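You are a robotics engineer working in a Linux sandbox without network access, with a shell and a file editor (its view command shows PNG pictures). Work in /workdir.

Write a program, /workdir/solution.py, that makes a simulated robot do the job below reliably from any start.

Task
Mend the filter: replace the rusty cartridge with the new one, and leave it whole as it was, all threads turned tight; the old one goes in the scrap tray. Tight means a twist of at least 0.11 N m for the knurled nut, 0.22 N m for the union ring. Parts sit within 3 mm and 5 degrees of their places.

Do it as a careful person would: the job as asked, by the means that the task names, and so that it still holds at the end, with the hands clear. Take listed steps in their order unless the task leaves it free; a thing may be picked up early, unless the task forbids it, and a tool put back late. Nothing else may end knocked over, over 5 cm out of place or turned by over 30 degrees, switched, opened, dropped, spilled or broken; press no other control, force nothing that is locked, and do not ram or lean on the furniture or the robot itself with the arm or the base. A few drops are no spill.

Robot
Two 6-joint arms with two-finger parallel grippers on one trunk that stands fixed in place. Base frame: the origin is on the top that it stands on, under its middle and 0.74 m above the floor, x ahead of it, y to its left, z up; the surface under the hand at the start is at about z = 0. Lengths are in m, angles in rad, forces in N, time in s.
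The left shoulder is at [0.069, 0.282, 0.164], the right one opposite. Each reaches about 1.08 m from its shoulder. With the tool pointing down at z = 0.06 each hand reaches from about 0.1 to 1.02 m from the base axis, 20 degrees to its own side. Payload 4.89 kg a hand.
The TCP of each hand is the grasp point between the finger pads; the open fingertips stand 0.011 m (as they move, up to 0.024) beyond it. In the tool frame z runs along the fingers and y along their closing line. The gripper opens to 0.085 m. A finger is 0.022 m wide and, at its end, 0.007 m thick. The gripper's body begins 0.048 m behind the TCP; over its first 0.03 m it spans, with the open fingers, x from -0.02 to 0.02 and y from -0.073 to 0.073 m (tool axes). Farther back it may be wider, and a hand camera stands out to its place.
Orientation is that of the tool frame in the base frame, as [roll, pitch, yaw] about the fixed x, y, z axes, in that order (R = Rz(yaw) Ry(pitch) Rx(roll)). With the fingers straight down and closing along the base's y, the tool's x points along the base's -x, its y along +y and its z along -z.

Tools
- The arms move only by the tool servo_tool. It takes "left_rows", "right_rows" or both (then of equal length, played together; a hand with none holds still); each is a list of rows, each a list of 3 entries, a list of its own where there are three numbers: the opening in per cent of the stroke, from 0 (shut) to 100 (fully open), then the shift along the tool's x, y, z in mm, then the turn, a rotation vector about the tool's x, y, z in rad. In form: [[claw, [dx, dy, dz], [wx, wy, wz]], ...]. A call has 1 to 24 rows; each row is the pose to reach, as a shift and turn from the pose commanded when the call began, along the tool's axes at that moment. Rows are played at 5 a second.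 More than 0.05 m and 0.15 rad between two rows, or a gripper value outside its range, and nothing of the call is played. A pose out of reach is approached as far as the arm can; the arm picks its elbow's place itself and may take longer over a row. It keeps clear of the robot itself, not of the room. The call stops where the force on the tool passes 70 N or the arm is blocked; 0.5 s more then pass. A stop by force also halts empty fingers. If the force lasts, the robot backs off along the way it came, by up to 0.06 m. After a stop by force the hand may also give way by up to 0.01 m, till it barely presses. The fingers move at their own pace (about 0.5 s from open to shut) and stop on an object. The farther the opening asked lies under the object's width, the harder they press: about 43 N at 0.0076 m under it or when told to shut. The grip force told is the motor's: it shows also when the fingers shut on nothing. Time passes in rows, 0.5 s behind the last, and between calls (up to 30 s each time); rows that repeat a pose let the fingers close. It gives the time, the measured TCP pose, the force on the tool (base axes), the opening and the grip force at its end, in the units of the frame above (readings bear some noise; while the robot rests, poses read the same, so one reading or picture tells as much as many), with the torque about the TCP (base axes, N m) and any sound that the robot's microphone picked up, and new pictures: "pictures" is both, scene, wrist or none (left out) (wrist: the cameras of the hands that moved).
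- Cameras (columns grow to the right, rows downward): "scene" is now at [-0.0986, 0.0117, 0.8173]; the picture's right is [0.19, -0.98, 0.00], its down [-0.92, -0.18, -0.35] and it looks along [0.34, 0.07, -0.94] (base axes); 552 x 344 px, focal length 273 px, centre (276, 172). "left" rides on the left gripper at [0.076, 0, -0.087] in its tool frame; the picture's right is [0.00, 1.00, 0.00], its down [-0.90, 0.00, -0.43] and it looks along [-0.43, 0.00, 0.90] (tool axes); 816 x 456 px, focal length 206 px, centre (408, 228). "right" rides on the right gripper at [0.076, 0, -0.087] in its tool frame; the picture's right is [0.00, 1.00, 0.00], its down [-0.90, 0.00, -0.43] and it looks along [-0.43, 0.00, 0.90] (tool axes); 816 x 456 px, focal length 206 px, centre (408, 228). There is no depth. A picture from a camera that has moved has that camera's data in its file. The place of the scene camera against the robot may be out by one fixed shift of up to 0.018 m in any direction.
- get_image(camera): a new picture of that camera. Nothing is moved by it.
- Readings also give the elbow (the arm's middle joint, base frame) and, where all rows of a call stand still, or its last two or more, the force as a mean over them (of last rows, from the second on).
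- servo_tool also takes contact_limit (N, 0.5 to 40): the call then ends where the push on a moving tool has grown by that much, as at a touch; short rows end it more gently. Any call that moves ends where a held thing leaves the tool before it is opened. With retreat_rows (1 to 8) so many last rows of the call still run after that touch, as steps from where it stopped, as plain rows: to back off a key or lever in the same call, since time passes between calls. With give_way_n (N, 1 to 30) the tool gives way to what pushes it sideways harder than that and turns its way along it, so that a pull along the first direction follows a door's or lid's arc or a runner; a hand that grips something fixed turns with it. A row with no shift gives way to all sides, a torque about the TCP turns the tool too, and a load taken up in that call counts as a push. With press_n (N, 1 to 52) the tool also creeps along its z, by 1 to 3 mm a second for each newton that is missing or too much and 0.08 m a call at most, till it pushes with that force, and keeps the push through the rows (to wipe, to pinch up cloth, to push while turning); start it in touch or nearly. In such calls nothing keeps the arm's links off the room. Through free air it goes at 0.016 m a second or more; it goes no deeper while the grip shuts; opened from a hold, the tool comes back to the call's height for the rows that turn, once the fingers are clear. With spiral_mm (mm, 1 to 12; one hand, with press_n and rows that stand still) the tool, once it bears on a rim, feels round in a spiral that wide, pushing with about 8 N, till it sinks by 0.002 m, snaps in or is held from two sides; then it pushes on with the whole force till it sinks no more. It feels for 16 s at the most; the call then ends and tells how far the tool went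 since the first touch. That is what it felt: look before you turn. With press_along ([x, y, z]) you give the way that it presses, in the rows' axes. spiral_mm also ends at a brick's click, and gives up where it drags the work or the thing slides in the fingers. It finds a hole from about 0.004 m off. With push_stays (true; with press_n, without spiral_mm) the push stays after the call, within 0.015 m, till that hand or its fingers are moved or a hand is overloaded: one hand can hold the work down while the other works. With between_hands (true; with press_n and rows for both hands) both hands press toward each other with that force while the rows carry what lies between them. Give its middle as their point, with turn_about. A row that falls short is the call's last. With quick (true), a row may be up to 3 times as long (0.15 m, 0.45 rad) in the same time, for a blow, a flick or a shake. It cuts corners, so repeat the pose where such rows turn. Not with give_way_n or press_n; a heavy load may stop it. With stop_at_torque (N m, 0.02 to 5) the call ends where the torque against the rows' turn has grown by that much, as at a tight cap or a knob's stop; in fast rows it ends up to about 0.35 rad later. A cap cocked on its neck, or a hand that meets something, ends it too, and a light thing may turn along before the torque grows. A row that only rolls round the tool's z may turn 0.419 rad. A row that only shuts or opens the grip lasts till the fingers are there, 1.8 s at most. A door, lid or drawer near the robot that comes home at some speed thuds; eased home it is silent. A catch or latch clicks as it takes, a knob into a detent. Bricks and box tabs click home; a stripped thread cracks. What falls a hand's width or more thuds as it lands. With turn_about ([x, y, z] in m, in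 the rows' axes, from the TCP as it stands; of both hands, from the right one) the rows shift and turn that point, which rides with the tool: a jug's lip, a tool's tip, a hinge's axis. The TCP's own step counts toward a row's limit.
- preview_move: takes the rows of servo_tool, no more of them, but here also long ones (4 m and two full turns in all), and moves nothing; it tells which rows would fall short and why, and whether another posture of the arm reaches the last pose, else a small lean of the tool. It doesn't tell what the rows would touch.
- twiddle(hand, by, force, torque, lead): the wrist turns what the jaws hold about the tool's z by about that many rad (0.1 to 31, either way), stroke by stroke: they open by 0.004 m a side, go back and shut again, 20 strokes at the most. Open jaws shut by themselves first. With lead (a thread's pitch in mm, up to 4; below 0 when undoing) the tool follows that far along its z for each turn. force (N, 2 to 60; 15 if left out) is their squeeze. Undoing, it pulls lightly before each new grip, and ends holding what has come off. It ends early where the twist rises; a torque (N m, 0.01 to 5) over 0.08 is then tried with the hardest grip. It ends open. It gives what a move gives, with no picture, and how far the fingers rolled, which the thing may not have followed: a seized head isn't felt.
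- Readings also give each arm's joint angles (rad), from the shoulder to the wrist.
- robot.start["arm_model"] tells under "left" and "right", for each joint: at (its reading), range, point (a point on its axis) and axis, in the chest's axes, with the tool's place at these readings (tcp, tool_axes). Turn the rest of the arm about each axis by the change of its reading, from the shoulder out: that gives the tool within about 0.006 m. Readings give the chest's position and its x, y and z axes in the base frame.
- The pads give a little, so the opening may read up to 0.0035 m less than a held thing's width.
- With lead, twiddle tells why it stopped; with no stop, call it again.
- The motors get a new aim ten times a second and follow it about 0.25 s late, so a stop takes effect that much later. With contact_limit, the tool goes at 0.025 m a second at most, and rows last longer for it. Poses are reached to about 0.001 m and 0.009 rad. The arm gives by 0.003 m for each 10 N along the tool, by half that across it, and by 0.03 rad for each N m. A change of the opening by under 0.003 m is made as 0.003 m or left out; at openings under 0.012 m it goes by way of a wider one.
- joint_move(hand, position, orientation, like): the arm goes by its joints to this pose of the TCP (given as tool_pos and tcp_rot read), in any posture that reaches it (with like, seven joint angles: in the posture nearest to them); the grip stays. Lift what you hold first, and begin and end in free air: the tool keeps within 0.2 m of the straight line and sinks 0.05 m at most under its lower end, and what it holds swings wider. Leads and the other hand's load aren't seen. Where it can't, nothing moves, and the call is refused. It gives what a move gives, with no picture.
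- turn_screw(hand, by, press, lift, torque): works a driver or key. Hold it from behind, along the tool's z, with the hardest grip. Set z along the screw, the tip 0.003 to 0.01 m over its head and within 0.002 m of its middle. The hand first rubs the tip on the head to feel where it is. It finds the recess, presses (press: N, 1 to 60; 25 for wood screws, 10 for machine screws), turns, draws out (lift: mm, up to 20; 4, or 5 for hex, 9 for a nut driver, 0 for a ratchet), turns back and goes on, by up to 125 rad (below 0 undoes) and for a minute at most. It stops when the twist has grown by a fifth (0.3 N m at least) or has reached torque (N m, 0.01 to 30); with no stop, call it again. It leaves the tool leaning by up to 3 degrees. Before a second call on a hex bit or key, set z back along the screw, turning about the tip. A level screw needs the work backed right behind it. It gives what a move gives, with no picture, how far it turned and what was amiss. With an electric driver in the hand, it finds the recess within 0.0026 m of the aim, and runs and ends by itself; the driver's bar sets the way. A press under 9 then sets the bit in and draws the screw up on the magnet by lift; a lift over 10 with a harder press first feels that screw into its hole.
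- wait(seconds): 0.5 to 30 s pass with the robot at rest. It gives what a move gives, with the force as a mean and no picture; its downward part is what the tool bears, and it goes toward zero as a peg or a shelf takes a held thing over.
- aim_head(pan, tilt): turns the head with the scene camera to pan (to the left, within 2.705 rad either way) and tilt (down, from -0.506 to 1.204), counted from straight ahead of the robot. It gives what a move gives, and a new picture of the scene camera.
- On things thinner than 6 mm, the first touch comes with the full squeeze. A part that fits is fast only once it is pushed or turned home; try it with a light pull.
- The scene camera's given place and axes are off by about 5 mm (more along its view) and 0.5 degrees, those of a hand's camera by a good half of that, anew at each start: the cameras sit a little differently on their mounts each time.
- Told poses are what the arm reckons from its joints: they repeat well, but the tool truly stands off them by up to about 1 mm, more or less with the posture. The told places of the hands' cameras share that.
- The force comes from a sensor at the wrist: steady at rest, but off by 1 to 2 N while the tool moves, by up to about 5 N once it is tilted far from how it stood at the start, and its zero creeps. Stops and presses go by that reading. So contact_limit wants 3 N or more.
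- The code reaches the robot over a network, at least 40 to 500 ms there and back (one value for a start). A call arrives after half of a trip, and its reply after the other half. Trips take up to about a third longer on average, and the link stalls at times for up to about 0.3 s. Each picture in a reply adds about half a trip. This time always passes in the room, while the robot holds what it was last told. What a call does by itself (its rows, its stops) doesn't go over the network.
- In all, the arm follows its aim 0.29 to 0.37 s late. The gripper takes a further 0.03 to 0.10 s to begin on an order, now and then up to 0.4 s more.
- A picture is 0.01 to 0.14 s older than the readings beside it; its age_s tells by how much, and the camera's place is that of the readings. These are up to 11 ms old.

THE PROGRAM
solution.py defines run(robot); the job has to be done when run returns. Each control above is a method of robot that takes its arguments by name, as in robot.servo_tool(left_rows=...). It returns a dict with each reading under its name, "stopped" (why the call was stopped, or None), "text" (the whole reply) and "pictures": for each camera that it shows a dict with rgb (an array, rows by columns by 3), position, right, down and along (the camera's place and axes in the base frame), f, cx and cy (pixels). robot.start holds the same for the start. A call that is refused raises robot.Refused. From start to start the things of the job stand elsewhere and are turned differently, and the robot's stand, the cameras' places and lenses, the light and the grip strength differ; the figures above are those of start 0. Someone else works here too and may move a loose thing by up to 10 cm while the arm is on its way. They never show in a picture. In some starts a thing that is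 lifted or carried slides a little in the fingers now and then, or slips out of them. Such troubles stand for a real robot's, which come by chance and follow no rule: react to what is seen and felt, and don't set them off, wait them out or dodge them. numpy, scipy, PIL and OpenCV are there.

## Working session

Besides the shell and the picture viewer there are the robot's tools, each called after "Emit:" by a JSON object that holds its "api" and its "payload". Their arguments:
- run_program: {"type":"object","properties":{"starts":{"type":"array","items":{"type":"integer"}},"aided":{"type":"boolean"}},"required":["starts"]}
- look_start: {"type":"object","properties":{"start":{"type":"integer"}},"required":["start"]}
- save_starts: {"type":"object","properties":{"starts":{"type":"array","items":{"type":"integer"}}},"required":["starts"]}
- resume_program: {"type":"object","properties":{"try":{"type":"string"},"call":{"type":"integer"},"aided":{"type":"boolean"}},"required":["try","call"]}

Start 0 reads:
time: 0.0
left_tool_pos: [0.4663, 0.3116, 0.4408]
left_tcp_rot: [-3.141, 0.0, -3.14]
left_contact_force: [0.0, 0.0, 0.0]
left_ft_torque: [0.0, 0.0, 0.0]
left_grip_width: 0.0851
left_grip_force: 0.0
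left_joint angles: [-0.065, -0.19, 0.0, 1.499, 1.309, 1.571, -0.063]
left_elbow: [-0.0192, 0.408, 0.5811]
right_tool_pos: [0.5561, -0.0741, 0.3819]
right_tcp_rot: [-3.142, 0.002, 3.141]
right_contact_force: [0.0, 0.0, 0.0]
right_ft_torque: [0.0, 0.0, 0.0]
right_grip_width: 0.0851
right_grip_force: 0.2
right_joint angles: [0.386, 0.237, 0.0, 1.213, 1.452, 1.571, 0.386]
right_elbow: [0.15, -0.3759, 0.5772]
chest position: [-0.0001, -0.0, 0.164]
chest axes: [[1.0, -0.0002, 0.0], [0.0002, 1.0, 0.0], [0.0, 0.0, 1.0]]
head pan, tilt: [0.188, 1.213]
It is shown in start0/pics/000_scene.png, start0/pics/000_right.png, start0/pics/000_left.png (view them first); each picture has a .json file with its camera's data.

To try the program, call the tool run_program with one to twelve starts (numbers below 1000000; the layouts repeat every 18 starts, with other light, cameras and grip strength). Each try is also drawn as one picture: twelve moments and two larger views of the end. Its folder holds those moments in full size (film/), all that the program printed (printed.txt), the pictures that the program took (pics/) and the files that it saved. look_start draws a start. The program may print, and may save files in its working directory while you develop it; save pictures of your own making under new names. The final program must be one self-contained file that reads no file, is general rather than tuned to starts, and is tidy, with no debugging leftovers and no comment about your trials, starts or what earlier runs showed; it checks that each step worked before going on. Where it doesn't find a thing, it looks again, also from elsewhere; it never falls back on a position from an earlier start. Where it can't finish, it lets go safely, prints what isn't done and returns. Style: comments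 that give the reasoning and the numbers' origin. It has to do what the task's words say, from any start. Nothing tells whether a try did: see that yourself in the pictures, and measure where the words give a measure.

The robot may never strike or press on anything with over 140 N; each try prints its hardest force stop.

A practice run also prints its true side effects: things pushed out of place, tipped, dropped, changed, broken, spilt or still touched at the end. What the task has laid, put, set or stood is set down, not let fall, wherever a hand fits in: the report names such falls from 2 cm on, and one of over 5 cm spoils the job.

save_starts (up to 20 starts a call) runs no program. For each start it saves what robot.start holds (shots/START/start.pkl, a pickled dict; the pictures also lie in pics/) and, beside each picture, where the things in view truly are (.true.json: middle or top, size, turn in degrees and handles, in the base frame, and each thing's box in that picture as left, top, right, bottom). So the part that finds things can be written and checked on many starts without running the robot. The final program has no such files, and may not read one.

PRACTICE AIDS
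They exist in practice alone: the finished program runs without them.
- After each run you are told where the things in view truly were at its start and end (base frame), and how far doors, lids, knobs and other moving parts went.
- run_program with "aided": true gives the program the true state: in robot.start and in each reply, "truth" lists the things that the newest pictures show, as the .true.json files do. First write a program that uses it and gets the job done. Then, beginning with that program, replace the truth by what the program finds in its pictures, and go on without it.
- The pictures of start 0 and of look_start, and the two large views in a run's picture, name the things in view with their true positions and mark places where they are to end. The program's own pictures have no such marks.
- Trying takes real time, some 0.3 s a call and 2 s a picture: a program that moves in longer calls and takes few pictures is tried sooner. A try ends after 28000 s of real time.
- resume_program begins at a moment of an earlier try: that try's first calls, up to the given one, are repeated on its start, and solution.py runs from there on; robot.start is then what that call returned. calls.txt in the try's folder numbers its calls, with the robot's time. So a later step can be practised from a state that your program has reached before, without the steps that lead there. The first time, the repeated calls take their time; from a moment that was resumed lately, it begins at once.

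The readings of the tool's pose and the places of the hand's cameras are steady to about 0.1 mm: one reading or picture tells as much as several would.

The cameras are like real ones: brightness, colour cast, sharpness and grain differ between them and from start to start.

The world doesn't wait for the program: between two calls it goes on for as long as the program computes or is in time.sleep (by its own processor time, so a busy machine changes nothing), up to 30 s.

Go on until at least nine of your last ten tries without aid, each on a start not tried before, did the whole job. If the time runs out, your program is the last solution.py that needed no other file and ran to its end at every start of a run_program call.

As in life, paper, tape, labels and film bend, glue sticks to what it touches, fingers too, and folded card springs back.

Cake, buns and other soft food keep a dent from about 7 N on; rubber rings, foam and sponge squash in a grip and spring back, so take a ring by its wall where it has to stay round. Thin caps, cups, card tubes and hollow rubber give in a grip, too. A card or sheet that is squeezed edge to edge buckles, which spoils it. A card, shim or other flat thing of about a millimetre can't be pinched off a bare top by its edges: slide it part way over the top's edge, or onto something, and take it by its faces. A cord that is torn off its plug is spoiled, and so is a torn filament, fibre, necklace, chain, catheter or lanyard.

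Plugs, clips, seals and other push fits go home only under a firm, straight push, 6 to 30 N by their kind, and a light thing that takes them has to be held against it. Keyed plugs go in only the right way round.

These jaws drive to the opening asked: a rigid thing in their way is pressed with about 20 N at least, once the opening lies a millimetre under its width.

```bash
cd /workdir; ls -laR . | head -50; cat start0/pics/*.json; nproc; python3 -V
```

```text
.:
total 16
drwxr-xr-x  4 agent agent 4096 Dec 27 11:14 .
drwxr-xr-x 22 root  root  4096 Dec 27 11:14 ..
drwxr-xr-x  2 agent agent 4096 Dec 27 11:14 pics
drwxr-xr-x  3 agent agent 4096 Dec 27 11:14 start0

./pics:
total 8
drwxr-xr-x 2 agent agent 4096 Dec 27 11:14 .
drwxr-xr-x 4 agent agent 4096 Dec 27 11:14 ..

./start0:
total 12
drwxr-xr-x 3 agent agent 4096 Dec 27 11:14 .
drwxr-xr-x 4 agent agent 4096 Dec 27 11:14 ..
drwxr-xr-x 2 agent agent 4096 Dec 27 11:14 pics

./start0/pics:
total 1212
drwxr-xr-x 2 agent agent   4096 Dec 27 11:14 .
drwxr-xr-x 3 agent agent   4096 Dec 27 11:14 ..
-rw-r--r-- 1 agent agent    191 Jan  1  1970 000_left.json
-rw-r--r-- 1 agent agent 443706 Jan  1  1970 000_left.png
-rw-r--r-- 1 agent agent    196 Jan  1  1970 000_right.json
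-rw-r--r-- 1 agent agent 501961 Jan  1  1970 000_right.png
-rw-r--r-- 1 agent agent    197 Jan  1  1970 000_scene.json
-rw-r--r-- 1 agent agent 267410 Jan  1  1970 000_scene.png
{"position": [0.3903, 0.3116, 0.5274], "right": [-0.0033, 1.0, -0.0002], "down": [0.9028, 0.003, 0.43], "along": [0.43, 0.0011, -0.9028], "f": 206.3, "cx": 408.0, "cy": 228.0, "age_s": 0.023}{"position": [0.4802, -0.0748, 0.4681], "right": [-0.0011, 1.0, 0.0011], "down": [0.9023, 0.0005, 0.4309], "along": [0.4309, 0.0015, -0.9023], "f": 206.3, "cx": 408.0, "cy": 228.0, "age_s": 0.048}{"position": [-0.0986, 0.0117, 0.8173], "right": [0.1871, -0.9823, 0.0], "down": [-0.9202, -0.1753, -0.35], "along": [0.3439, 0.0655, -0.9367], "f": 272.6, "cx": 276.0, "cy": 172.0, "age_s": 0.044}2
Python 3.13.15
```

View /workdir/start0/pics/000_scene.png

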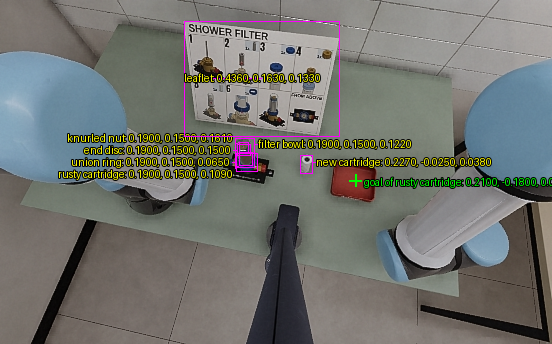

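View /workdir/start0/pics/000_right.png

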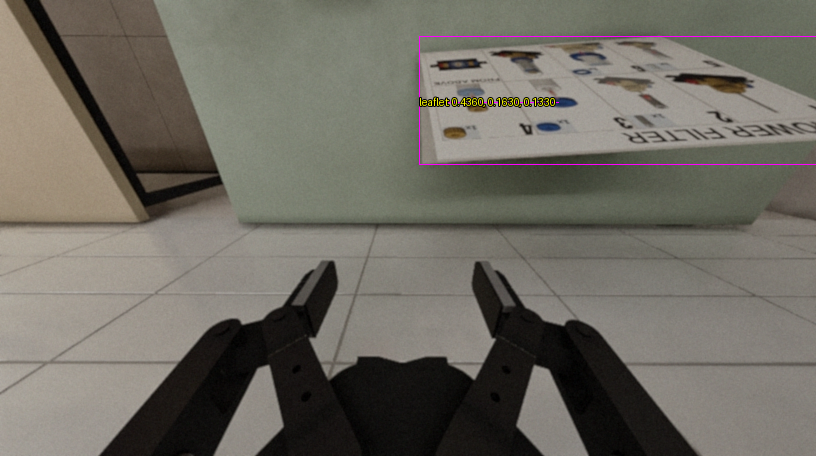

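View /workdir/start0/pics/000_left.png

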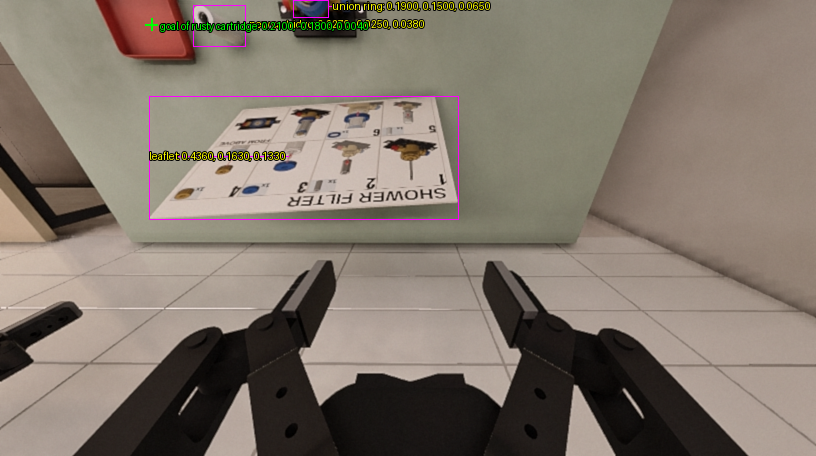

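Emit:
{"api": "save_starts", "payload": {"starts": [0,1,2,3,4,5,6,7,8,9,10,11,12,13,14,15,16,17]}}

```text
shots/0: start.pkl, pics/000_scene.true.json, pics/000_right.true.json, pics/000_left.true.json
shots/1: start.pkl, pics/000_scene.true.json, pics/000_right.true.json, pics/000_left.true.json
shots/2: start.pkl, pics/000_scene.true.json, pics/000_right.true.json, pics/000_left.true.json
shots/3: start.pkl, pics/000_scene.true.json, pics/000_right.true.json, pics/000_left.true.json
shots/4: start.pkl, pics/000_scene.true.json, pics/000_right.true.json, pics/000_left.true.json
shots/5: start.pkl, pics/000_scene.true.json, pics/000_right.true.json, pics/000_left.true.json
shots/6: start.pkl, pics/000_scene.true.json, pics/000_right.true.json, pics/000_left.true.json
shots/7: start.pkl, pics/000_scene.true.json, pics/000_right.true.json, pics/000_left.true.json
shots/8: start.pkl, pics/000_scene.true.json, pics/000_right.true.json, pics/000_left.true.json
shots/9: start.pkl, pics/000_scene.true.json, pics/000_right.true.json, pics/000_left.true.json
shots/10: start.pkl, pics/000_scene.true.json, pics/000_right.true.json, pics/000_left.true.json
shots/11: start.pkl, pics/000_scene.true.json, pics/000_right.true.json, pics/000_left.true.json
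shots/12: start.pkl, pics/000_scene.true.json, pics/000_right.true.json, pics/000_left.true.json
shots/13: start.pkl, pics/000_scene.true.json, pics/000_right.true.json, pics/000_left.true.json
shots/14: start.pkl, pics/000_scene.true.json, pics/000_right.true.json, pics/000_left.true.json
shots/15: start.pkl, pics/000_scene.true.json, pics/000_right.true.json, pics/000_left.true.json
shots/16: start.pkl, pics/000_scene.true.json, pics/000_right.true.json, pics/000_left.true.json
shots/17: start.pkl, pics/000_scene.true.json, pics/000_right.true.json, pics/000_left.true.json
```

```bash
cd /workdir; cat shots/0/pics/000_scene.true.json; echo; python3 -c "
import pickle
d=pickle.load(open('shots/0/start.pkl','rb'))
for k,v in d.items():
    if k=='pictures':
        for c,p in v.items(): print(c,{a:(b if a!='rgb' else b.shape) for a,b in p.items()})
    else: print(k,repr(v))
"; ls shots/0/pics
```

```text
{"time_s": 0.0, "things": [{"name": "new cartridge", "centre": [0.227, -0.025, 0.038], "size": [0.03, 0.03, 0.075], "yaw": -11.0, "tilt": 0, "foot_top_z": [0.0, 0.075], "box": [300, 155, 312, 173]}, {"name": "end disc", "centre": [0.19, 0.15, 0.15], "size": [0.034, 0.034, 0.009], "yaw": -90.0, "tilt": 0, "foot_top_z": [0.146, 0.155], "box": [237, 144, 250, 155]}, {"name": "filter bowl", "centre": [0.19, 0.15, 0.122], "size": [0.051, 0.051, 0.112], "yaw": -90.0, "tilt": 0, "foot_top_z": [0.066, 0.178], "box": [235, 138, 254, 167]}, {"name": "knurled nut", "centre": [0.19, 0.15, 0.161], "size": [0.023, 0.023, 0.012], "yaw": -90.0, "tilt": 0, "foot_top_z": [0.155, 0.167], "box": [239, 142, 248, 152]}, {"name": "union ring", "centre": [0.19, 0.15, 0.065], "size": [0.059, 0.059, 0.018], "yaw": -90.0, "tilt": 0, "foot_top_z": [0.056, 0.074], "box": [236, 153, 257, 171]}, {"name":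 "rusty cartridge", "centre": [0.19, 0.15, 0.109], "size": [0.03, 0.03, 0.075], "yaw": -90.0, "tilt": 0, "foot_top_z": [0.071, 0.146], "box": [239, 152, 252, 165]}, {"name": "scrap tray", "top": [0.21, -0.18, 0.004], "size": [0.12, 0.1], "yaw": -90.0}, {"name": "leaflet", "centre": [0.436, 0.163, 0.133], "size": [0.42, 0.193, 0.265], "yaw": -87.0, "tilt": 0, "foot_top_z": [0.0, 0.265], "box": [184, 21, 339, 136]}]}
stopped None
text 'time: 0.0\nleft_tool_pos: [0.4663, 0.3116, 0.4408]\nleft_tcp_rot: [-3.141, 0.0, -3.14]\nleft_contact_force: [0.0, 0.0, 0.0]\nleft_ft_torque: [0.0, 0.0, 0.0]\nleft_grip_width: 0.0851\nleft_grip_force: 0.0\nleft_joint angles: [-0.065, -0.19, 0.0, 1.499, 1.309, 1.571, -0.063]\nleft_elbow: [-0.0192, 0.408, 0.5811]\nright_tool_pos: [0.5561, -0.0741, 0.3819]\nright_tcp_rot: [-3.142, 0.002, 3.141]\nright_contact_force: [0.0, 0.0, 0.0]\nright_ft_torque: [0.0, 0.0, 0.0]\nright_grip_width: 0.0851\nright_grip_force: 0.2\nright_joint angles: [0.386, 0.237, 0.0, 1.213, 1.452, 1.571, 0.386]\nright_elbow: [0.15, -0.3759, 0.5772]\nchest position: [-0.0001, -0.0, 0.164]\nchest axes: [[1.0, -0.0002, 0.0], [0.0002, 1.0, 0.0], [0.0, 0.0, 1.0]]\nhead pan, tilt: [0.188, 1.213]'
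time 0.0
left_tool_pos [0.4663, 0.3116, 0.4408]
left_tcp_rot [-3.141, 0.0, -3.14]
left_contact_force [0.0, 0.0, 0.0]
left_ft_torque [0.0, 0.0, 0.0]
left_grip_width 0.0851
left_grip_force 0.0
left_joint angles [-0.065, -0.19, 0.0, 1.499, 1.309, 1.571, -0.063]
left_elbow [-0.0192, 0.408, 0.5811]
right_tool_pos [0.5561, -0.0741, 0.3819]
right_tcp_rot [-3.142, 0.002, 3.141]
right_contact_force [0.0, 0.0, 0.0]
right_ft_torque [0.0, 0.0, 0.0]
right_grip_width 0.0851
right_grip_force 0.2
right_joint angles [0.386, 0.237, 0.0, 1.213, 1.452, 1.571, 0.386]
right_elbow [0.15, -0.3759, 0.5772]
chest position [-0.0001, -0.0, 0.164]
chest axes [[1.0, -0.0002, 0.0], [0.0002, 1.0, 0.0], [0.0, 0.0, 1.0]]
head pan, tilt [0.188, 1.213]
scene {'position': array([-0.0986,  0.0117,  0.8173]), 'right': array([ 0.1871, -0.9823,  0.    ]), 'down': array([-0.9202, -0.1753, -0.35  ]), 'along': array([ 0.3439,  0.0655, -0.9367]), 'f': 272.6, 'cx': 276.0, 'cy': 172.0, 'age_s': 0.044, 'rgb': (344, 552, 3)}
right {'position': array([ 0.4802, -0.0748,  0.4681]), 'right': array([-0.0011,  1.    ,  0.0011]), 'down': array([9.023e-01, 5.000e-04, 4.309e-01]), 'along': array([ 0.4309,  0.0015, -0.9023]), 'f': 206.3, 'cx': 408.0, 'cy': 228.0, 'age_s': 0.048, 'rgb': (456, 816, 3)}
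left {'position': array([0.3903, 0.3116, 0.5274]), 'right': array([-3.3e-03,  1.0e+00, -2.0e-04]), 'down': array([0.9028, 0.003 , 0.43  ]), 'along': array([ 0.43  ,  0.0011, -0.9028]), 'f': 206.3, 'cx': 408.0, 'cy': 228.0, 'age_s': 0.023, 'rgb': (456, 816, 3)}
arm_model {'left': {'at': [-0.06458, -0.18937, 0.0, 1.49837, 1.30865, 1.56992, -0.06231], 'range': [[-2.96706, 2.96706], [-1.65806, 1.95477], [0.0, 0.0], [0.03491, 2.86234], [-1.15192, 4.76475], [-2.96706, 2.96706], [-3.05433, 3.05433]], 'point': [[0.06, 0.42, 0.0], [0.0689, 0.2823, 0.0], [0.0689, 0.2823, 0.0], [-0.0194, 0.4078, 0.4174], [0.3585, 0.4323, 0.5189], [0.3667, 0.3056, 0.5189], [0.4664, 0.3119, 0.4188]], 'axis': [[0.0, 0.0, -1.0], [-0.0646, 0.9979, 0.0], [0.0, 0.0, 0.0], [-0.0646, 0.9979, 0.0], [0.0646, -0.9979, 0.0], [0.9979, 0.0646, -0.0003], [0.0003, 0.0008, 1.0]], 'slides': [False, False, False, False, False, False, False], 'tcp': [0.4664, 0.3118, 0.2768], 'tool_axes': [[-1.0, -0.0023, 0.0003], [-0.0023, 1.0, -0.0008], [-0.0003, -0.0008, -1.0]]}, 'right': {'at': [0.38537, 0.23789, 0.0, 1.21318, 1.45229, 1.57062, 0.38502], 'range': [[-2.96706, 2.96706], [-1.65806, 1.95477], [0.0, 0.0], [0.03491, 2.86234], [-1.15192, 4.76475], [-2.96706, 2.96706], [-3.05433, 3.05433]], 'point': [[0.06, -0.42, 0.0], [0.0081, -0.2921, 0.0], [0.0081, -0.2921, 0.0], [0.1502, -0.3759, 0.4131], [0.5109, -0.2296, 0.4599], [0.4631, -0.1119, 0.4599], [0.5559, -0.0743, 0.36]], 'axis': [[0.0, 0.0, 1.0], [-0.3758, 0.9267, 0.0], [0.0, 0.0, 0.0], [-0.3758, 0.9267, 0.0], [0.3758, -0.9267, 0.0], [-0.9267, -0.3758, -0.0012], [0.0011, 0.0005, -1.0]], 'slides': [False, False, False, False, False, False, False], 'tcp': [0.556, -0.0742, 0.2179], 'tool_axes': [[-1.0, -0.0002, -0.0011], [-0.0002, 1.0, 0.0005], [0.0011, 0.0005, -1.0]]}}
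000_left.json
000_left.png
000_left.true.json
000_right.json
000_right.png
000_right.true.json
000_scene.json
000_scene.png
000_scene.true.json
```

```bash
cd /workdir; python3 -c "
import pickle,json
for s in range(18):
    d=pickle.load(open(f'shots/{s}/start.pkl','rb'))
    t=json.load(open(f'shots/{s}/pics/000_scene.true.json'))
    print('==',s,d['left_tool_pos'],d['left_tcp_rot'],d['right_tool_pos'],d['right_tcp_rot'],d['chest position'],d['head pan, tilt'],d['pictures']['scene']['position'],d['pictures']['scene']['f'],d['pictures']['left']['f'])
    for x in t['things']:
        print('   ',x['name'],x.get('centre',x.get('top')),x['size'],x['yaw'],x.get('tilt'),x.get('foot_top_z'))
"
python3 -c "
from PIL import Image
ims=[Image.open(f'/workdir/shots/{s}/pics/000_scene.png') for s in range(18)]
for k in range(2):
    W=Image.new('RGB',(552*3,344*3))
    for i in range(9): W.paste(ims[k*9+i],((i%3)*552,(i//3)*344))
    W.save(f'/workdir/m{k}.png')
"
```

```text
== 0 [0.4663, 0.3116, 0.4408] [-3.141, 0.0, -3.14] [0.5561, -0.0741, 0.3819] [-3.142, 0.002, 3.141] [-0.0001, -0.0, 0.164] [0.188, 1.213] [-0.0986  0.0117  0.8173] 272.6 206.3
    new cartridge [0.227, -0.025, 0.038] [0.03, 0.03, 0.075] -11.0 0 [0.0, 0.075]
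    end disc [0.19, 0.15, 0.15] [0.034, 0.034, 0.009] -90.0 0 [0.146, 0.155]
    filter bowl [0.19, 0.15, 0.122] [0.051, 0.051, 0.112] -90.0 0 [0.066, 0.178]
    knurled nut [0.19, 0.15, 0.161] [0.023, 0.023, 0.012] -90.0 0 [0.155, 0.167]
    union ring [0.19, 0.15, 0.065] [0.059, 0.059, 0.018] -90.0 0 [0.056, 0.074]
    rusty cartridge [0.19, 0.15, 0.109] [0.03, 0.03, 0.075] -90.0 0 [0.071, 0.146]
    scrap tray [0.21, -0.18, 0.004] [0.12, 0.1] -90.0 None None
    leaflet [0.436, 0.163, 0.133] [0.42, 0.193, 0.265] -87.0 0 [0.0, 0.265]
== 1 [0.4068, 0.3873, 0.4392] [-3.14, 0.002, -3.137] [0.3863, 0.0374, 0.3329] [3.141, 0.0, -3.141] [0.0, 0.0, 0.164] [0.398, 1.124] [-0.0948  0.0276  0.8233] 247.1 206.3
    new cartridge [0.139, -0.001, 0.038] [0.03, 0.03, 0.075] -95.0 0 [0.0, 0.075]
    end disc [0.19, 0.15, 0.15] [0.034, 0.034, 0.009] -90.0 0 [0.146, 0.155]
    filter bowl [0.19, 0.15, 0.122] [0.051, 0.051, 0.112] -90.0 0 [0.066, 0.178]
    knurled nut [0.19, 0.15, 0.161] [0.023, 0.023, 0.012] -90.0 0 [0.155, 0.167]
    union ring [0.19, 0.15, 0.065] [0.059, 0.059, 0.018] -90.0 0 [0.056, 0.074]
    rusty cartridge [0.19, 0.15, 0.109] [0.03, 0.03, 0.075] -90.0 0 [0.071, 0.146]
    scrap tray [0.259, 0.018, 0.004] [0.12, 0.1] 23.0 None None
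    leaflet [0.497, 0.169, 0.133] [0.42, 0.193, 0.265] -88.0 0 [0.0, 0.265]
    scrap tray [0.259, 0.018, 0.013] [0.13, 0.11, 0.025] 23.0 0 [0.0, 0.025]
== 2 [0.3944, 0.4436, 0.3927] [3.14, 0.0, 3.142] [0.4741, 0.0211, 0.3994] [-3.142, 0.0, 3.141] [-0.0001, -0.0001, 0.1641] [0.225, 1.213] [-0.0991  0.0139  0.8173] 220.0 206.3
    new cartridge [0.285, 0.224, 0.038] [0.03, 0.03, 0.075] -146.0 0 [0.0, 0.075]
    end disc [0.19, 0.15, 0.15] [0.034, 0.034, 0.009] -90.0 0 [0.146, 0.155]
    filter bowl [0.19, 0.15, 0.122] [0.051, 0.051, 0.112] -90.0 0 [0.066, 0.178]
    knurled nut [0.19, 0.15, 0.161] [0.023, 0.023, 0.012] -90.0 0 [0.155, 0.167]
    union ring [0.19, 0.15, 0.065] [0.059, 0.059, 0.018] -90.0 0 [0.056, 0.074]
    rusty cartridge [0.19, 0.15, 0.109] [0.03, 0.03, 0.075] -90.0 0 [0.071, 0.146]
    scrap tray [0.166, -0.11, 0.004] [0.12, 0.1] -48.0 None None
    leaflet [0.494, 0.088, 0.133] [0.42, 0.193, 0.265] -87.0 0 [0.0, 0.265]
== 3 [0.5972, 0.4295, 0.3636] [3.142, 0.0, 3.141] [0.4702, -0.0678, 0.4628] [-3.141, 0.0, -3.14] [0.0, -0.0001, 0.1642] [0.099, 1.197] [-0.0963  0.0064  0.8183] 268.4 206.3
    new cartridge [0.277, -0.047, 0.038] [0.03, 0.03, 0.075] -71.0 0 [0.0, 0.075]
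    end disc [0.19, 0.15, 0.15] [0.034, 0.034, 0.009] -90.0 0 [0.146, 0.155]
    filter bowl [0.19, 0.15, 0.122] [0.051, 0.051, 0.112] -90.0 0 [0.066, 0.178]
    knurled nut [0.19, 0.15, 0.161] [0.023, 0.023, 0.012] -90.0 0 [0.155, 0.167]
    union ring [0.19, 0.15, 0.065] [0.059, 0.059, 0.018] -90.0 0 [0.056, 0.074]
    rusty cartridge [0.19, 0.15, 0.109] [0.03, 0.03, 0.075] -90.0 0 [0.071, 0.146]
    scrap tray [0.21, -0.18, 0.004] [0.12, 0.1] -90.0 None None
    leaflet [0.409, 0.264, 0.133] [0.42, 0.193, 0.265] -109.0 0 [0.0, 0.265]
== 4 [0.4859, 0.2802, 0.4359] [-3.141, 0.0, 3.142] [0.3815, -0.0716, 0.4334] [3.142, 0.0, 3.141] [0.0, -0.0, 0.164] [-0.089, 1.143] [-0.0914 -0.0061  0.8218] 259.7 206.3
    new cartridge [0.257, 0.015, 0.038] [0.03, 0.03, 0.075] -138.0 0 [0.0, 0.075]
    end disc [0.19, 0.1, 0.15] [0.034, 0.034, 0.009] -90.0 0 [0.146, 0.155]
    filter bowl [0.19, 0.1, 0.122] [0.051, 0.051, 0.112] -90.0 0 [0.066, 0.178]
    knurled nut [0.19, 0.1, 0.161] [0.023, 0.023, 0.012] -90.0 0 [0.155, 0.167]
    union ring [0.19, 0.1, 0.065] [0.059, 0.059, 0.018] -90.0 0 [0.056, 0.074]
    rusty cartridge [0.19, 0.1, 0.109] [0.03, 0.03, 0.075] -90.0 0 [0.071, 0.146]
    scrap tray [0.137, -0.104, 0.004] [0.12, 0.1] 2.0 None None
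    leaflet [0.412, 0.178, 0.133] [0.42, 0.193, 0.265] -85.0 0 [0.0, 0.265]
== 5 [0.3781, 0.0914, 0.4477] [-3.14, 0.002, 3.14] [0.4274, -0.364, 0.4434] [3.141, 0.004, 3.14] [0.0, -0.0001, 0.164] [-0.077, 1.213] [-0.0977 -0.0048  0.8173] 259.2 206.3
    new cartridge [0.054, -0.092, 0.038] [0.03, 0.03, 0.075] 110.0 0 [0.0, 0.075]
    end disc [0.19, 0.05, 0.15] [0.034, 0.034, 0.009] -90.0 0 [0.146, 0.155]
    filter bowl [0.19, 0.05, 0.122] [0.051, 0.051, 0.112] -90.0 0 [0.066, 0.178]
    knurled nut [0.19, 0.05, 0.161] [0.023, 0.023, 0.012] -90.0 0 [0.155, 0.167]
    union ring [0.19, 0.05, 0.065] [0.059, 0.059, 0.018] -90.0 0 [0.056, 0.074]
    rusty cartridge [0.19, 0.05, 0.109] [0.03, 0.03, 0.075] -90.0 0 [0.071, 0.146]
    scrap tray [0.21, -0.28, 0.004] [0.12, 0.1] -90.0 None None
    leaflet [0.505, 0.078, 0.133] [0.42, 0.193, 0.265] -75.0 0 [0.0, 0.265]
== 6 [0.4614, 0.4799, 0.4199] [-3.141, 0.0, -3.14] [0.3882, -0.0037, 0.4561] [-3.141, 0.0, 3.141] [0.0, 0.0, 0.164] [-0.52, 1.201] [-0.1047 -0.0317  0.8181] 207.6 206.3
    new cartridge [0.196, -0.003, 0.038] [0.03, 0.03, 0.075] -21.0 0 [0.0, 0.075]
    end disc [0.19, 0.15, 0.15] [0.034, 0.034, 0.009] -90.0 0 [0.146, 0.155]
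    filter bowl [0.19, 0.15, 0.122] [0.051, 0.051, 0.112] -90.0 0 [0.066, 0.178]
    knurled nut [0.19, 0.15, 0.161] [0.023, 0.023, 0.012] -90.0 0 [0.155, 0.167]
    union ring [0.19, 0.15, 0.065] [0.059, 0.059, 0.018] -90.0 0 [0.056, 0.074]
    rusty cartridge [0.19, 0.15, 0.109] [0.03, 0.03, 0.075] -90.0 0 [0.071, 0.146]
    scrap tray [0.165, -0.129, 0.004] [0.12, 0.1] 158.0 None None
    leaflet [0.479, 0.144, 0.133] [0.42, 0.193, 0.265] -71.0 0 [0.0, 0.265]
== 7 [0.363, 0.5225, 0.4281] [3.141, 0.0, -3.141] [0.388, 0.0159, 0.4443] [3.141, 0.0, 3.142] [-0.0, 0.0001, 0.1639] [0.33, 1.185] [-0.0983  0.0212  0.8191] 260.9 206.3
    new cartridge [0.121, 0.226, 0.038] [0.03, 0.03, 0.075] -33.0 0 [0.0, 0.075]
    end disc [0.09, 0.15, 0.15] [0.034, 0.034, 0.009] -90.0 0 [0.146, 0.155]
    filter bowl [0.09, 0.15, 0.122] [0.051, 0.051, 0.112] -90.0 0 [0.066, 0.178]
    knurled nut [0.09, 0.15, 0.161] [0.023, 0.023, 0.012] -90.0 0 [0.155, 0.167]
    union ring [0.09, 0.15, 0.065] [0.059, 0.059, 0.018] -90.0 0 [0.056, 0.074]
    rusty cartridge [0.09, 0.15, 0.109] [0.03, 0.03, 0.075] -90.0 0 [0.071, 0.146]
    scrap tray [0.153, -0.035, 0.004] [0.12, 0.1] -167.0 None None
    leaflet [0.397, 0.116, 0.133] [0.42, 0.193, 0.265] -90.0 0 [0.0, 0.265]
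== 8 [0.4806, 0.5231, 0.4219] [-3.141, 0.0, -3.141] [0.4742, -0.0151, 0.4337] [3.141, 0.0, -3.142] [-0.0001, -0.0, 0.1639] [0.141, 1.178] [-0.0949  0.0092  0.8196] 258.9 206.3
    new cartridge [0.292, 0.163, 0.038] [0.03, 0.03, 0.075] 134.0 0 [0.0, 0.075]
    end disc [0.19, 0.15, 0.15] [0.034, 0.034, 0.009] -90.0 0 [0.146, 0.155]
    filter bowl [0.19, 0.15, 0.122] [0.051, 0.051, 0.112] -90.0 0 [0.066, 0.178]
    knurled nut [0.19, 0.15, 0.161] [0.023, 0.023, 0.012] -90.0 0 [0.155, 0.167]
    union ring [0.19, 0.15, 0.065] [0.059, 0.059, 0.018] -90.0 0 [0.056, 0.074]
    rusty cartridge [0.19, 0.15, 0.109] [0.03, 0.03, 0.075] -90.0 0 [0.071, 0.146]
    scrap tray [0.21, -0.18, 0.004] [0.12, 0.1] -90.0 None None
    leaflet [0.48, 0.231, 0.133] [0.42, 0.193, 0.265] -88.0 0 [0.0, 0.265]
== 9 [0.5559, 0.5234, 0.368] [3.141, 0.0, -3.142] [0.4744, 0.0177, 0.4137] [3.141, 0.002, -3.141] [0.0001, 0.0, 0.1642] [0.148, 1.19] [-0.096   0.0096  0.8187] 230.6 206.3
    new cartridge [0.256, 0.18, 0.038] [0.03, 0.03, 0.075] 127.0 0 [0.0, 0.075]
    end disc [0.19, 0.15, 0.15] [0.034, 0.034, 0.009] -90.0 0 [0.146, 0.155]
    filter bowl [0.19, 0.15, 0.122] [0.051, 0.051, 0.112] -90.0 0 [0.066, 0.178]
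    knurled nut [0.19, 0.15, 0.161] [0.023, 0.023, 0.012] -90.0 0 [0.155, 0.167]
    union ring [0.19, 0.15, 0.065] [0.059, 0.059, 0.018] -90.0 0 [0.056, 0.074]
    rusty cartridge [0.19, 0.15, 0.109] [0.03, 0.03, 0.075] -90.0 0 [0.071, 0.146]
    scrap tray [0.21, -0.18, 0.004] [0.12, 0.1] -90.0 None None
    leaflet [0.488, 0.229, 0.133] [0.42, 0.193, 0.265] -98.0 0 [0.0, 0.265]
== 10 [0.4686, 0.4364, 0.4259] [-3.141, 0.0, -3.141] [0.3874, 0.0243, 0.4261] [-3.142, 0.002, 3.14] [0.0001, 0.0, 0.164] [-0.201, 1.241] [-0.1015 -0.0119  0.8155] 280.5 206.3
    new cartridge [0.118, 0.159, 0.038] [0.03, 0.03, 0.075] -134.0 0 [0.0, 0.075]
    end disc [0.19, 0.15, 0.15] [0.034, 0.034, 0.009] -90.0 0 [0.146, 0.155]
    filter bowl [0.19, 0.15, 0.122] [0.051, 0.051, 0.112] -90.0 0 [0.066, 0.178]
    knurled nut [0.19, 0.15, 0.161] [0.023, 0.023, 0.012] -90.0 0 [0.155, 0.167]
    union ring [0.19, 0.15, 0.065] [0.059, 0.059, 0.018] -90.0 0 [0.056, 0.074]
    rusty cartridge [0.19, 0.15, 0.109] [0.03, 0.03, 0.075] -90.0 0 [0.071, 0.146]
    scrap tray [0.21, -0.18, 0.004] [0.12, 0.1] -90.0 None None
    leaflet [0.453, 0.218, 0.133] [0.42, 0.193, 0.265] -93.0 0 [0.0, 0.265]
== 11 [0.5577, 0.062, 0.3541] [-3.141, 0.0, -3.142] [0.5539, -0.4687, 0.385] [3.141, 0.0, 3.142] [-0.0002, -0.0, 0.164] [-0.522, 1.073] [-0.0948 -0.0375  0.8269] 261.6 206.3
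    new cartridge [0.067, -0.095, 0.038] [0.03, 0.03, 0.075] -63.0 0 [0.0, 0.075]
    end disc [0.19, 0.05, 0.15] [0.034, 0.034, 0.009] -90.0 0 [0.146, 0.155]
    filter bowl [0.19, 0.05, 0.122] [0.051, 0.051, 0.112] -90.0 0 [0.066, 0.178]
    knurled nut [0.19, 0.05, 0.161] [0.023, 0.023, 0.012] -90.0 0 [0.155, 0.167]
    union ring [0.19, 0.05, 0.065] [0.059, 0.059, 0.018] -90.0 0 [0.056, 0.074]
    rusty cartridge [0.19, 0.05, 0.109] [0.03, 0.03, 0.075] -90.0 0 [0.071, 0.146]
    scrap tray [0.21, -0.28, 0.004] [0.12, 0.1] -90.0 None None
    leaflet [0.441, -0.028, 0.133] [0.42, 0.193, 0.265] -74.0 0 [0.0, 0.265]
== 12 [0.4173, 0.5132, 0.4565] [-3.142, 0.0, 3.14] [0.3874, 0.0261, 0.3855] [3.142, 0.002, -3.141] [0.0001, -0.0, 0.1641] [0.182, 1.15] [-0.0928  0.0124  0.8213] 216.6 206.3
    new cartridge [0.048, 0.163, 0.038] [0.03, 0.03, 0.075] -155.0 0 [0.0, 0.075]
    end disc [0.19, 0.15, 0.15] [0.034, 0.034, 0.009] -90.0 0 [0.146, 0.155]
    filter bowl [0.19, 0.15, 0.122] [0.051, 0.051, 0.112] -90.0 0 [0.066, 0.178]
    knurled nut [0.19, 0.15, 0.161] [0.023, 0.023, 0.012] -90.0 0 [0.155, 0.167]
    union ring [0.19, 0.15, 0.065] [0.059, 0.059, 0.018] -90.0 0 [0.056, 0.074]
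    rusty cartridge [0.19, 0.15, 0.109] [0.03, 0.03, 0.075] -90.0 0 [0.071, 0.146]
    scrap tray [0.169, -0.105, 0.004] [0.12, 0.1] 91.0 None None
    leaflet [0.447, 0.17, 0.133] [0.42, 0.193, 0.265] -106.0 0 [0.0, 0.265]
== 13 [0.436, 0.19, 0.4319] [-3.138, 0.002, -3.133] [0.5045, -0.2473, 0.4241] [-3.14, 0.0, 3.141] [0.0, 0.0001, 0.1639] [-0.197, 1.189] [-0.0965 -0.0127  0.8189] 255.9 206.3
    new cartridge [0.216, -0.094, 0.038] [0.03, 0.03, 0.075] 38.0 0 [0.0, 0.075]
    end disc [0.19, 0.1, 0.15] [0.034, 0.034, 0.009] -90.0 0 [0.146, 0.155]
    filter bowl [0.19, 0.1, 0.122] [0.051, 0.051, 0.112] -90.0 0 [0.066, 0.178]
    knurled nut [0.19, 0.1, 0.161] [0.023, 0.023, 0.012] -90.0 0 [0.155, 0.167]
    union ring [0.19, 0.1, 0.065] [0.059, 0.059, 0.018] -90.0 0 [0.056, 0.074]
    rusty cartridge [0.19, 0.1, 0.109] [0.03, 0.03, 0.075] -90.0 0 [0.071, 0.146]
    scrap tray [0.21, -0.23, 0.004] [0.12, 0.1] -90.0 None None
    leaflet [0.434, 0.057, 0.133] [0.42, 0.193, 0.265] -106.0 0 [0.0, 0.265]
== 14 [0.4335, 0.3556, 0.4468] [-3.14, 0.0, -3.141] [0.4717, -0.0505, 0.455] [-3.141, -0.005, -3.141] [-0.0002, -0.0001, 0.1638] [0.086, 1.194] [-0.0959  0.0055  0.8185] 268.6 206.3
    new cartridge [0.283, -0.035, 0.038] [0.03, 0.03, 0.075] -104.0 0 [0.0, 0.075]
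    end disc [0.19, 0.15, 0.15] [0.034, 0.034, 0.009] -90.0 0 [0.146, 0.155]
    filter bowl [0.19, 0.15, 0.122] [0.051, 0.051, 0.112] -90.0 0 [0.066, 0.178]
    knurled nut [0.19, 0.15, 0.161] [0.023, 0.023, 0.012] -90.0 0 [0.155, 0.167]
    union ring [0.19, 0.15, 0.065] [0.059, 0.059, 0.018] -90.0 0 [0.056, 0.074]
    rusty cartridge [0.19, 0.15, 0.109] [0.03, 0.03, 0.075] -90.0 0 [0.071, 0.146]
    scrap tray [0.21, -0.18, 0.004] [0.12, 0.1] -90.0 None None
    leaflet [0.457, 0.263, 0.133] [0.42, 0.193, 0.265] -102.0 0 [0.0, 0.265]
== 15 [0.379, 0.537, 0.3968] [-3.141, 0.0, -3.141] [0.3832, 0.0649, 0.425] [-3.142, 0.0, 3.141] [0.0001, 0.0001, 0.1639] [0.323, 1.082] [-0.0894  0.0237  0.8262] 257.0 206.3
    new cartridge [0.078, 0.138, 0.038] [0.03, 0.03, 0.075] -15.0 0 [0.0, 0.075]
    end disc [0.19, 0.15, 0.15] [0.034, 0.034, 0.009] -90.0 0 [0.146, 0.155]
    filter bowl [0.19, 0.15, 0.122] [0.051, 0.051, 0.112] -90.0 0 [0.066, 0.178]
    knurled nut [0.19, 0.15, 0.161] [0.023, 0.023, 0.012] -90.0 0 [0.155, 0.167]
    union ring [0.19, 0.15, 0.065] [0.059, 0.059, 0.018] -90.0 0 [0.056, 0.074]
    rusty cartridge [0.19, 0.15, 0.109] [0.03, 0.03, 0.075] -90.0 0 [0.071, 0.146]
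    scrap tray [0.246, 0.006, 0.004] [0.12, 0.1] 5.0 None None
    leaflet [0.489, 0.049, 0.133] [0.42, 0.193, 0.265] -83.0 0 [0.0, 0.265]
    scrap tray [0.246, 0.006, 0.013] [0.13, 0.11, 0.025] 5.0 0 [0.0, 0.025]
== 16 [0.4126, 0.4741, 0.3698] [3.14, 0.003, 3.14] [0.3878, 0.0222, 0.3331] [-3.14, 0.002, -3.141] [0.0001, -0.0001, 0.1641] [0.049, 1.251] [-0.1012  0.0029  0.8149] 265.4 206.3
    new cartridge [0.077, 0.067, 0.038] [0.03, 0.03, 0.075] 69.0 0 [0.0, 0.075]
    end disc [0.14, 0.15, 0.15] [0.034, 0.034, 0.009] -90.0 0 [0.146, 0.155]
    filter bowl [0.14, 0.15, 0.122] [0.051, 0.051, 0.112] -90.0 0 [0.066, 0.178]
    knurled nut [0.14, 0.15, 0.161] [0.023, 0.023, 0.012] -90.0 0 [0.155, 0.167]
    union ring [0.14, 0.15, 0.065] [0.059, 0.059, 0.018] -90.0 0 [0.056, 0.074]
    rusty cartridge [0.14, 0.15, 0.109] [0.03, 0.03, 0.075] -90.0 0 [0.071, 0.146]
    scrap tray [0.13, -0.077, 0.004] [0.12, 0.1] 83.0 None None
    leaflet [0.394, 0.267, 0.133] [0.42, 0.193, 0.265] -69.0 0 [0.0, 0.265]
    scrap tray [0.13, -0.077, 0.013] [0.13, 0.11, 0.025] 83.0 0 [0.0, 0.025]
== 17 [0.4927, 0.3532, 0.4154] [-3.14, 0.0, -3.141] [0.4658, -0.0933, 0.3666] [3.142, 0.002, -3.142] [0.0, 0.0001, 0.1637] [-0.136, 1.18] [-0.0949 -0.0089  0.8195] 266.7 206.3
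    new cartridge [0.282, 0.066, 0.038] [0.03, 0.03, 0.075] -97.0 0 [0.0, 0.075]
    end disc [0.19, 0.1, 0.15] [0.034, 0.034, 0.009] -90.0 0 [0.146, 0.155]
    filter bowl [0.19, 0.1, 0.122] [0.051, 0.051, 0.112] -90.0 0 [0.066, 0.178]
    knurled nut [0.19, 0.1, 0.161] [0.023, 0.023, 0.012] -90.0 0 [0.155, 0.167]
    union ring [0.19, 0.1, 0.065] [0.059, 0.059, 0.018] -90.0 0 [0.056, 0.074]
    rusty cartridge [0.19, 0.1, 0.109] [0.03, 0.03, 0.075] -90.0 0 [0.071, 0.146]
    scrap tray [0.25, -0.086, 0.004] [0.12, 0.1] -122.0 None None
    leaflet [0.494, 0.059, 0.133] [0.42, 0.193, 0.265] -86.0 0 [0.0, 0.265]
    scrap tray [0.25, -0.086, 0.013] [0.13, 0.11, 0.025] -122.0 0 [0.0, 0.025]
```

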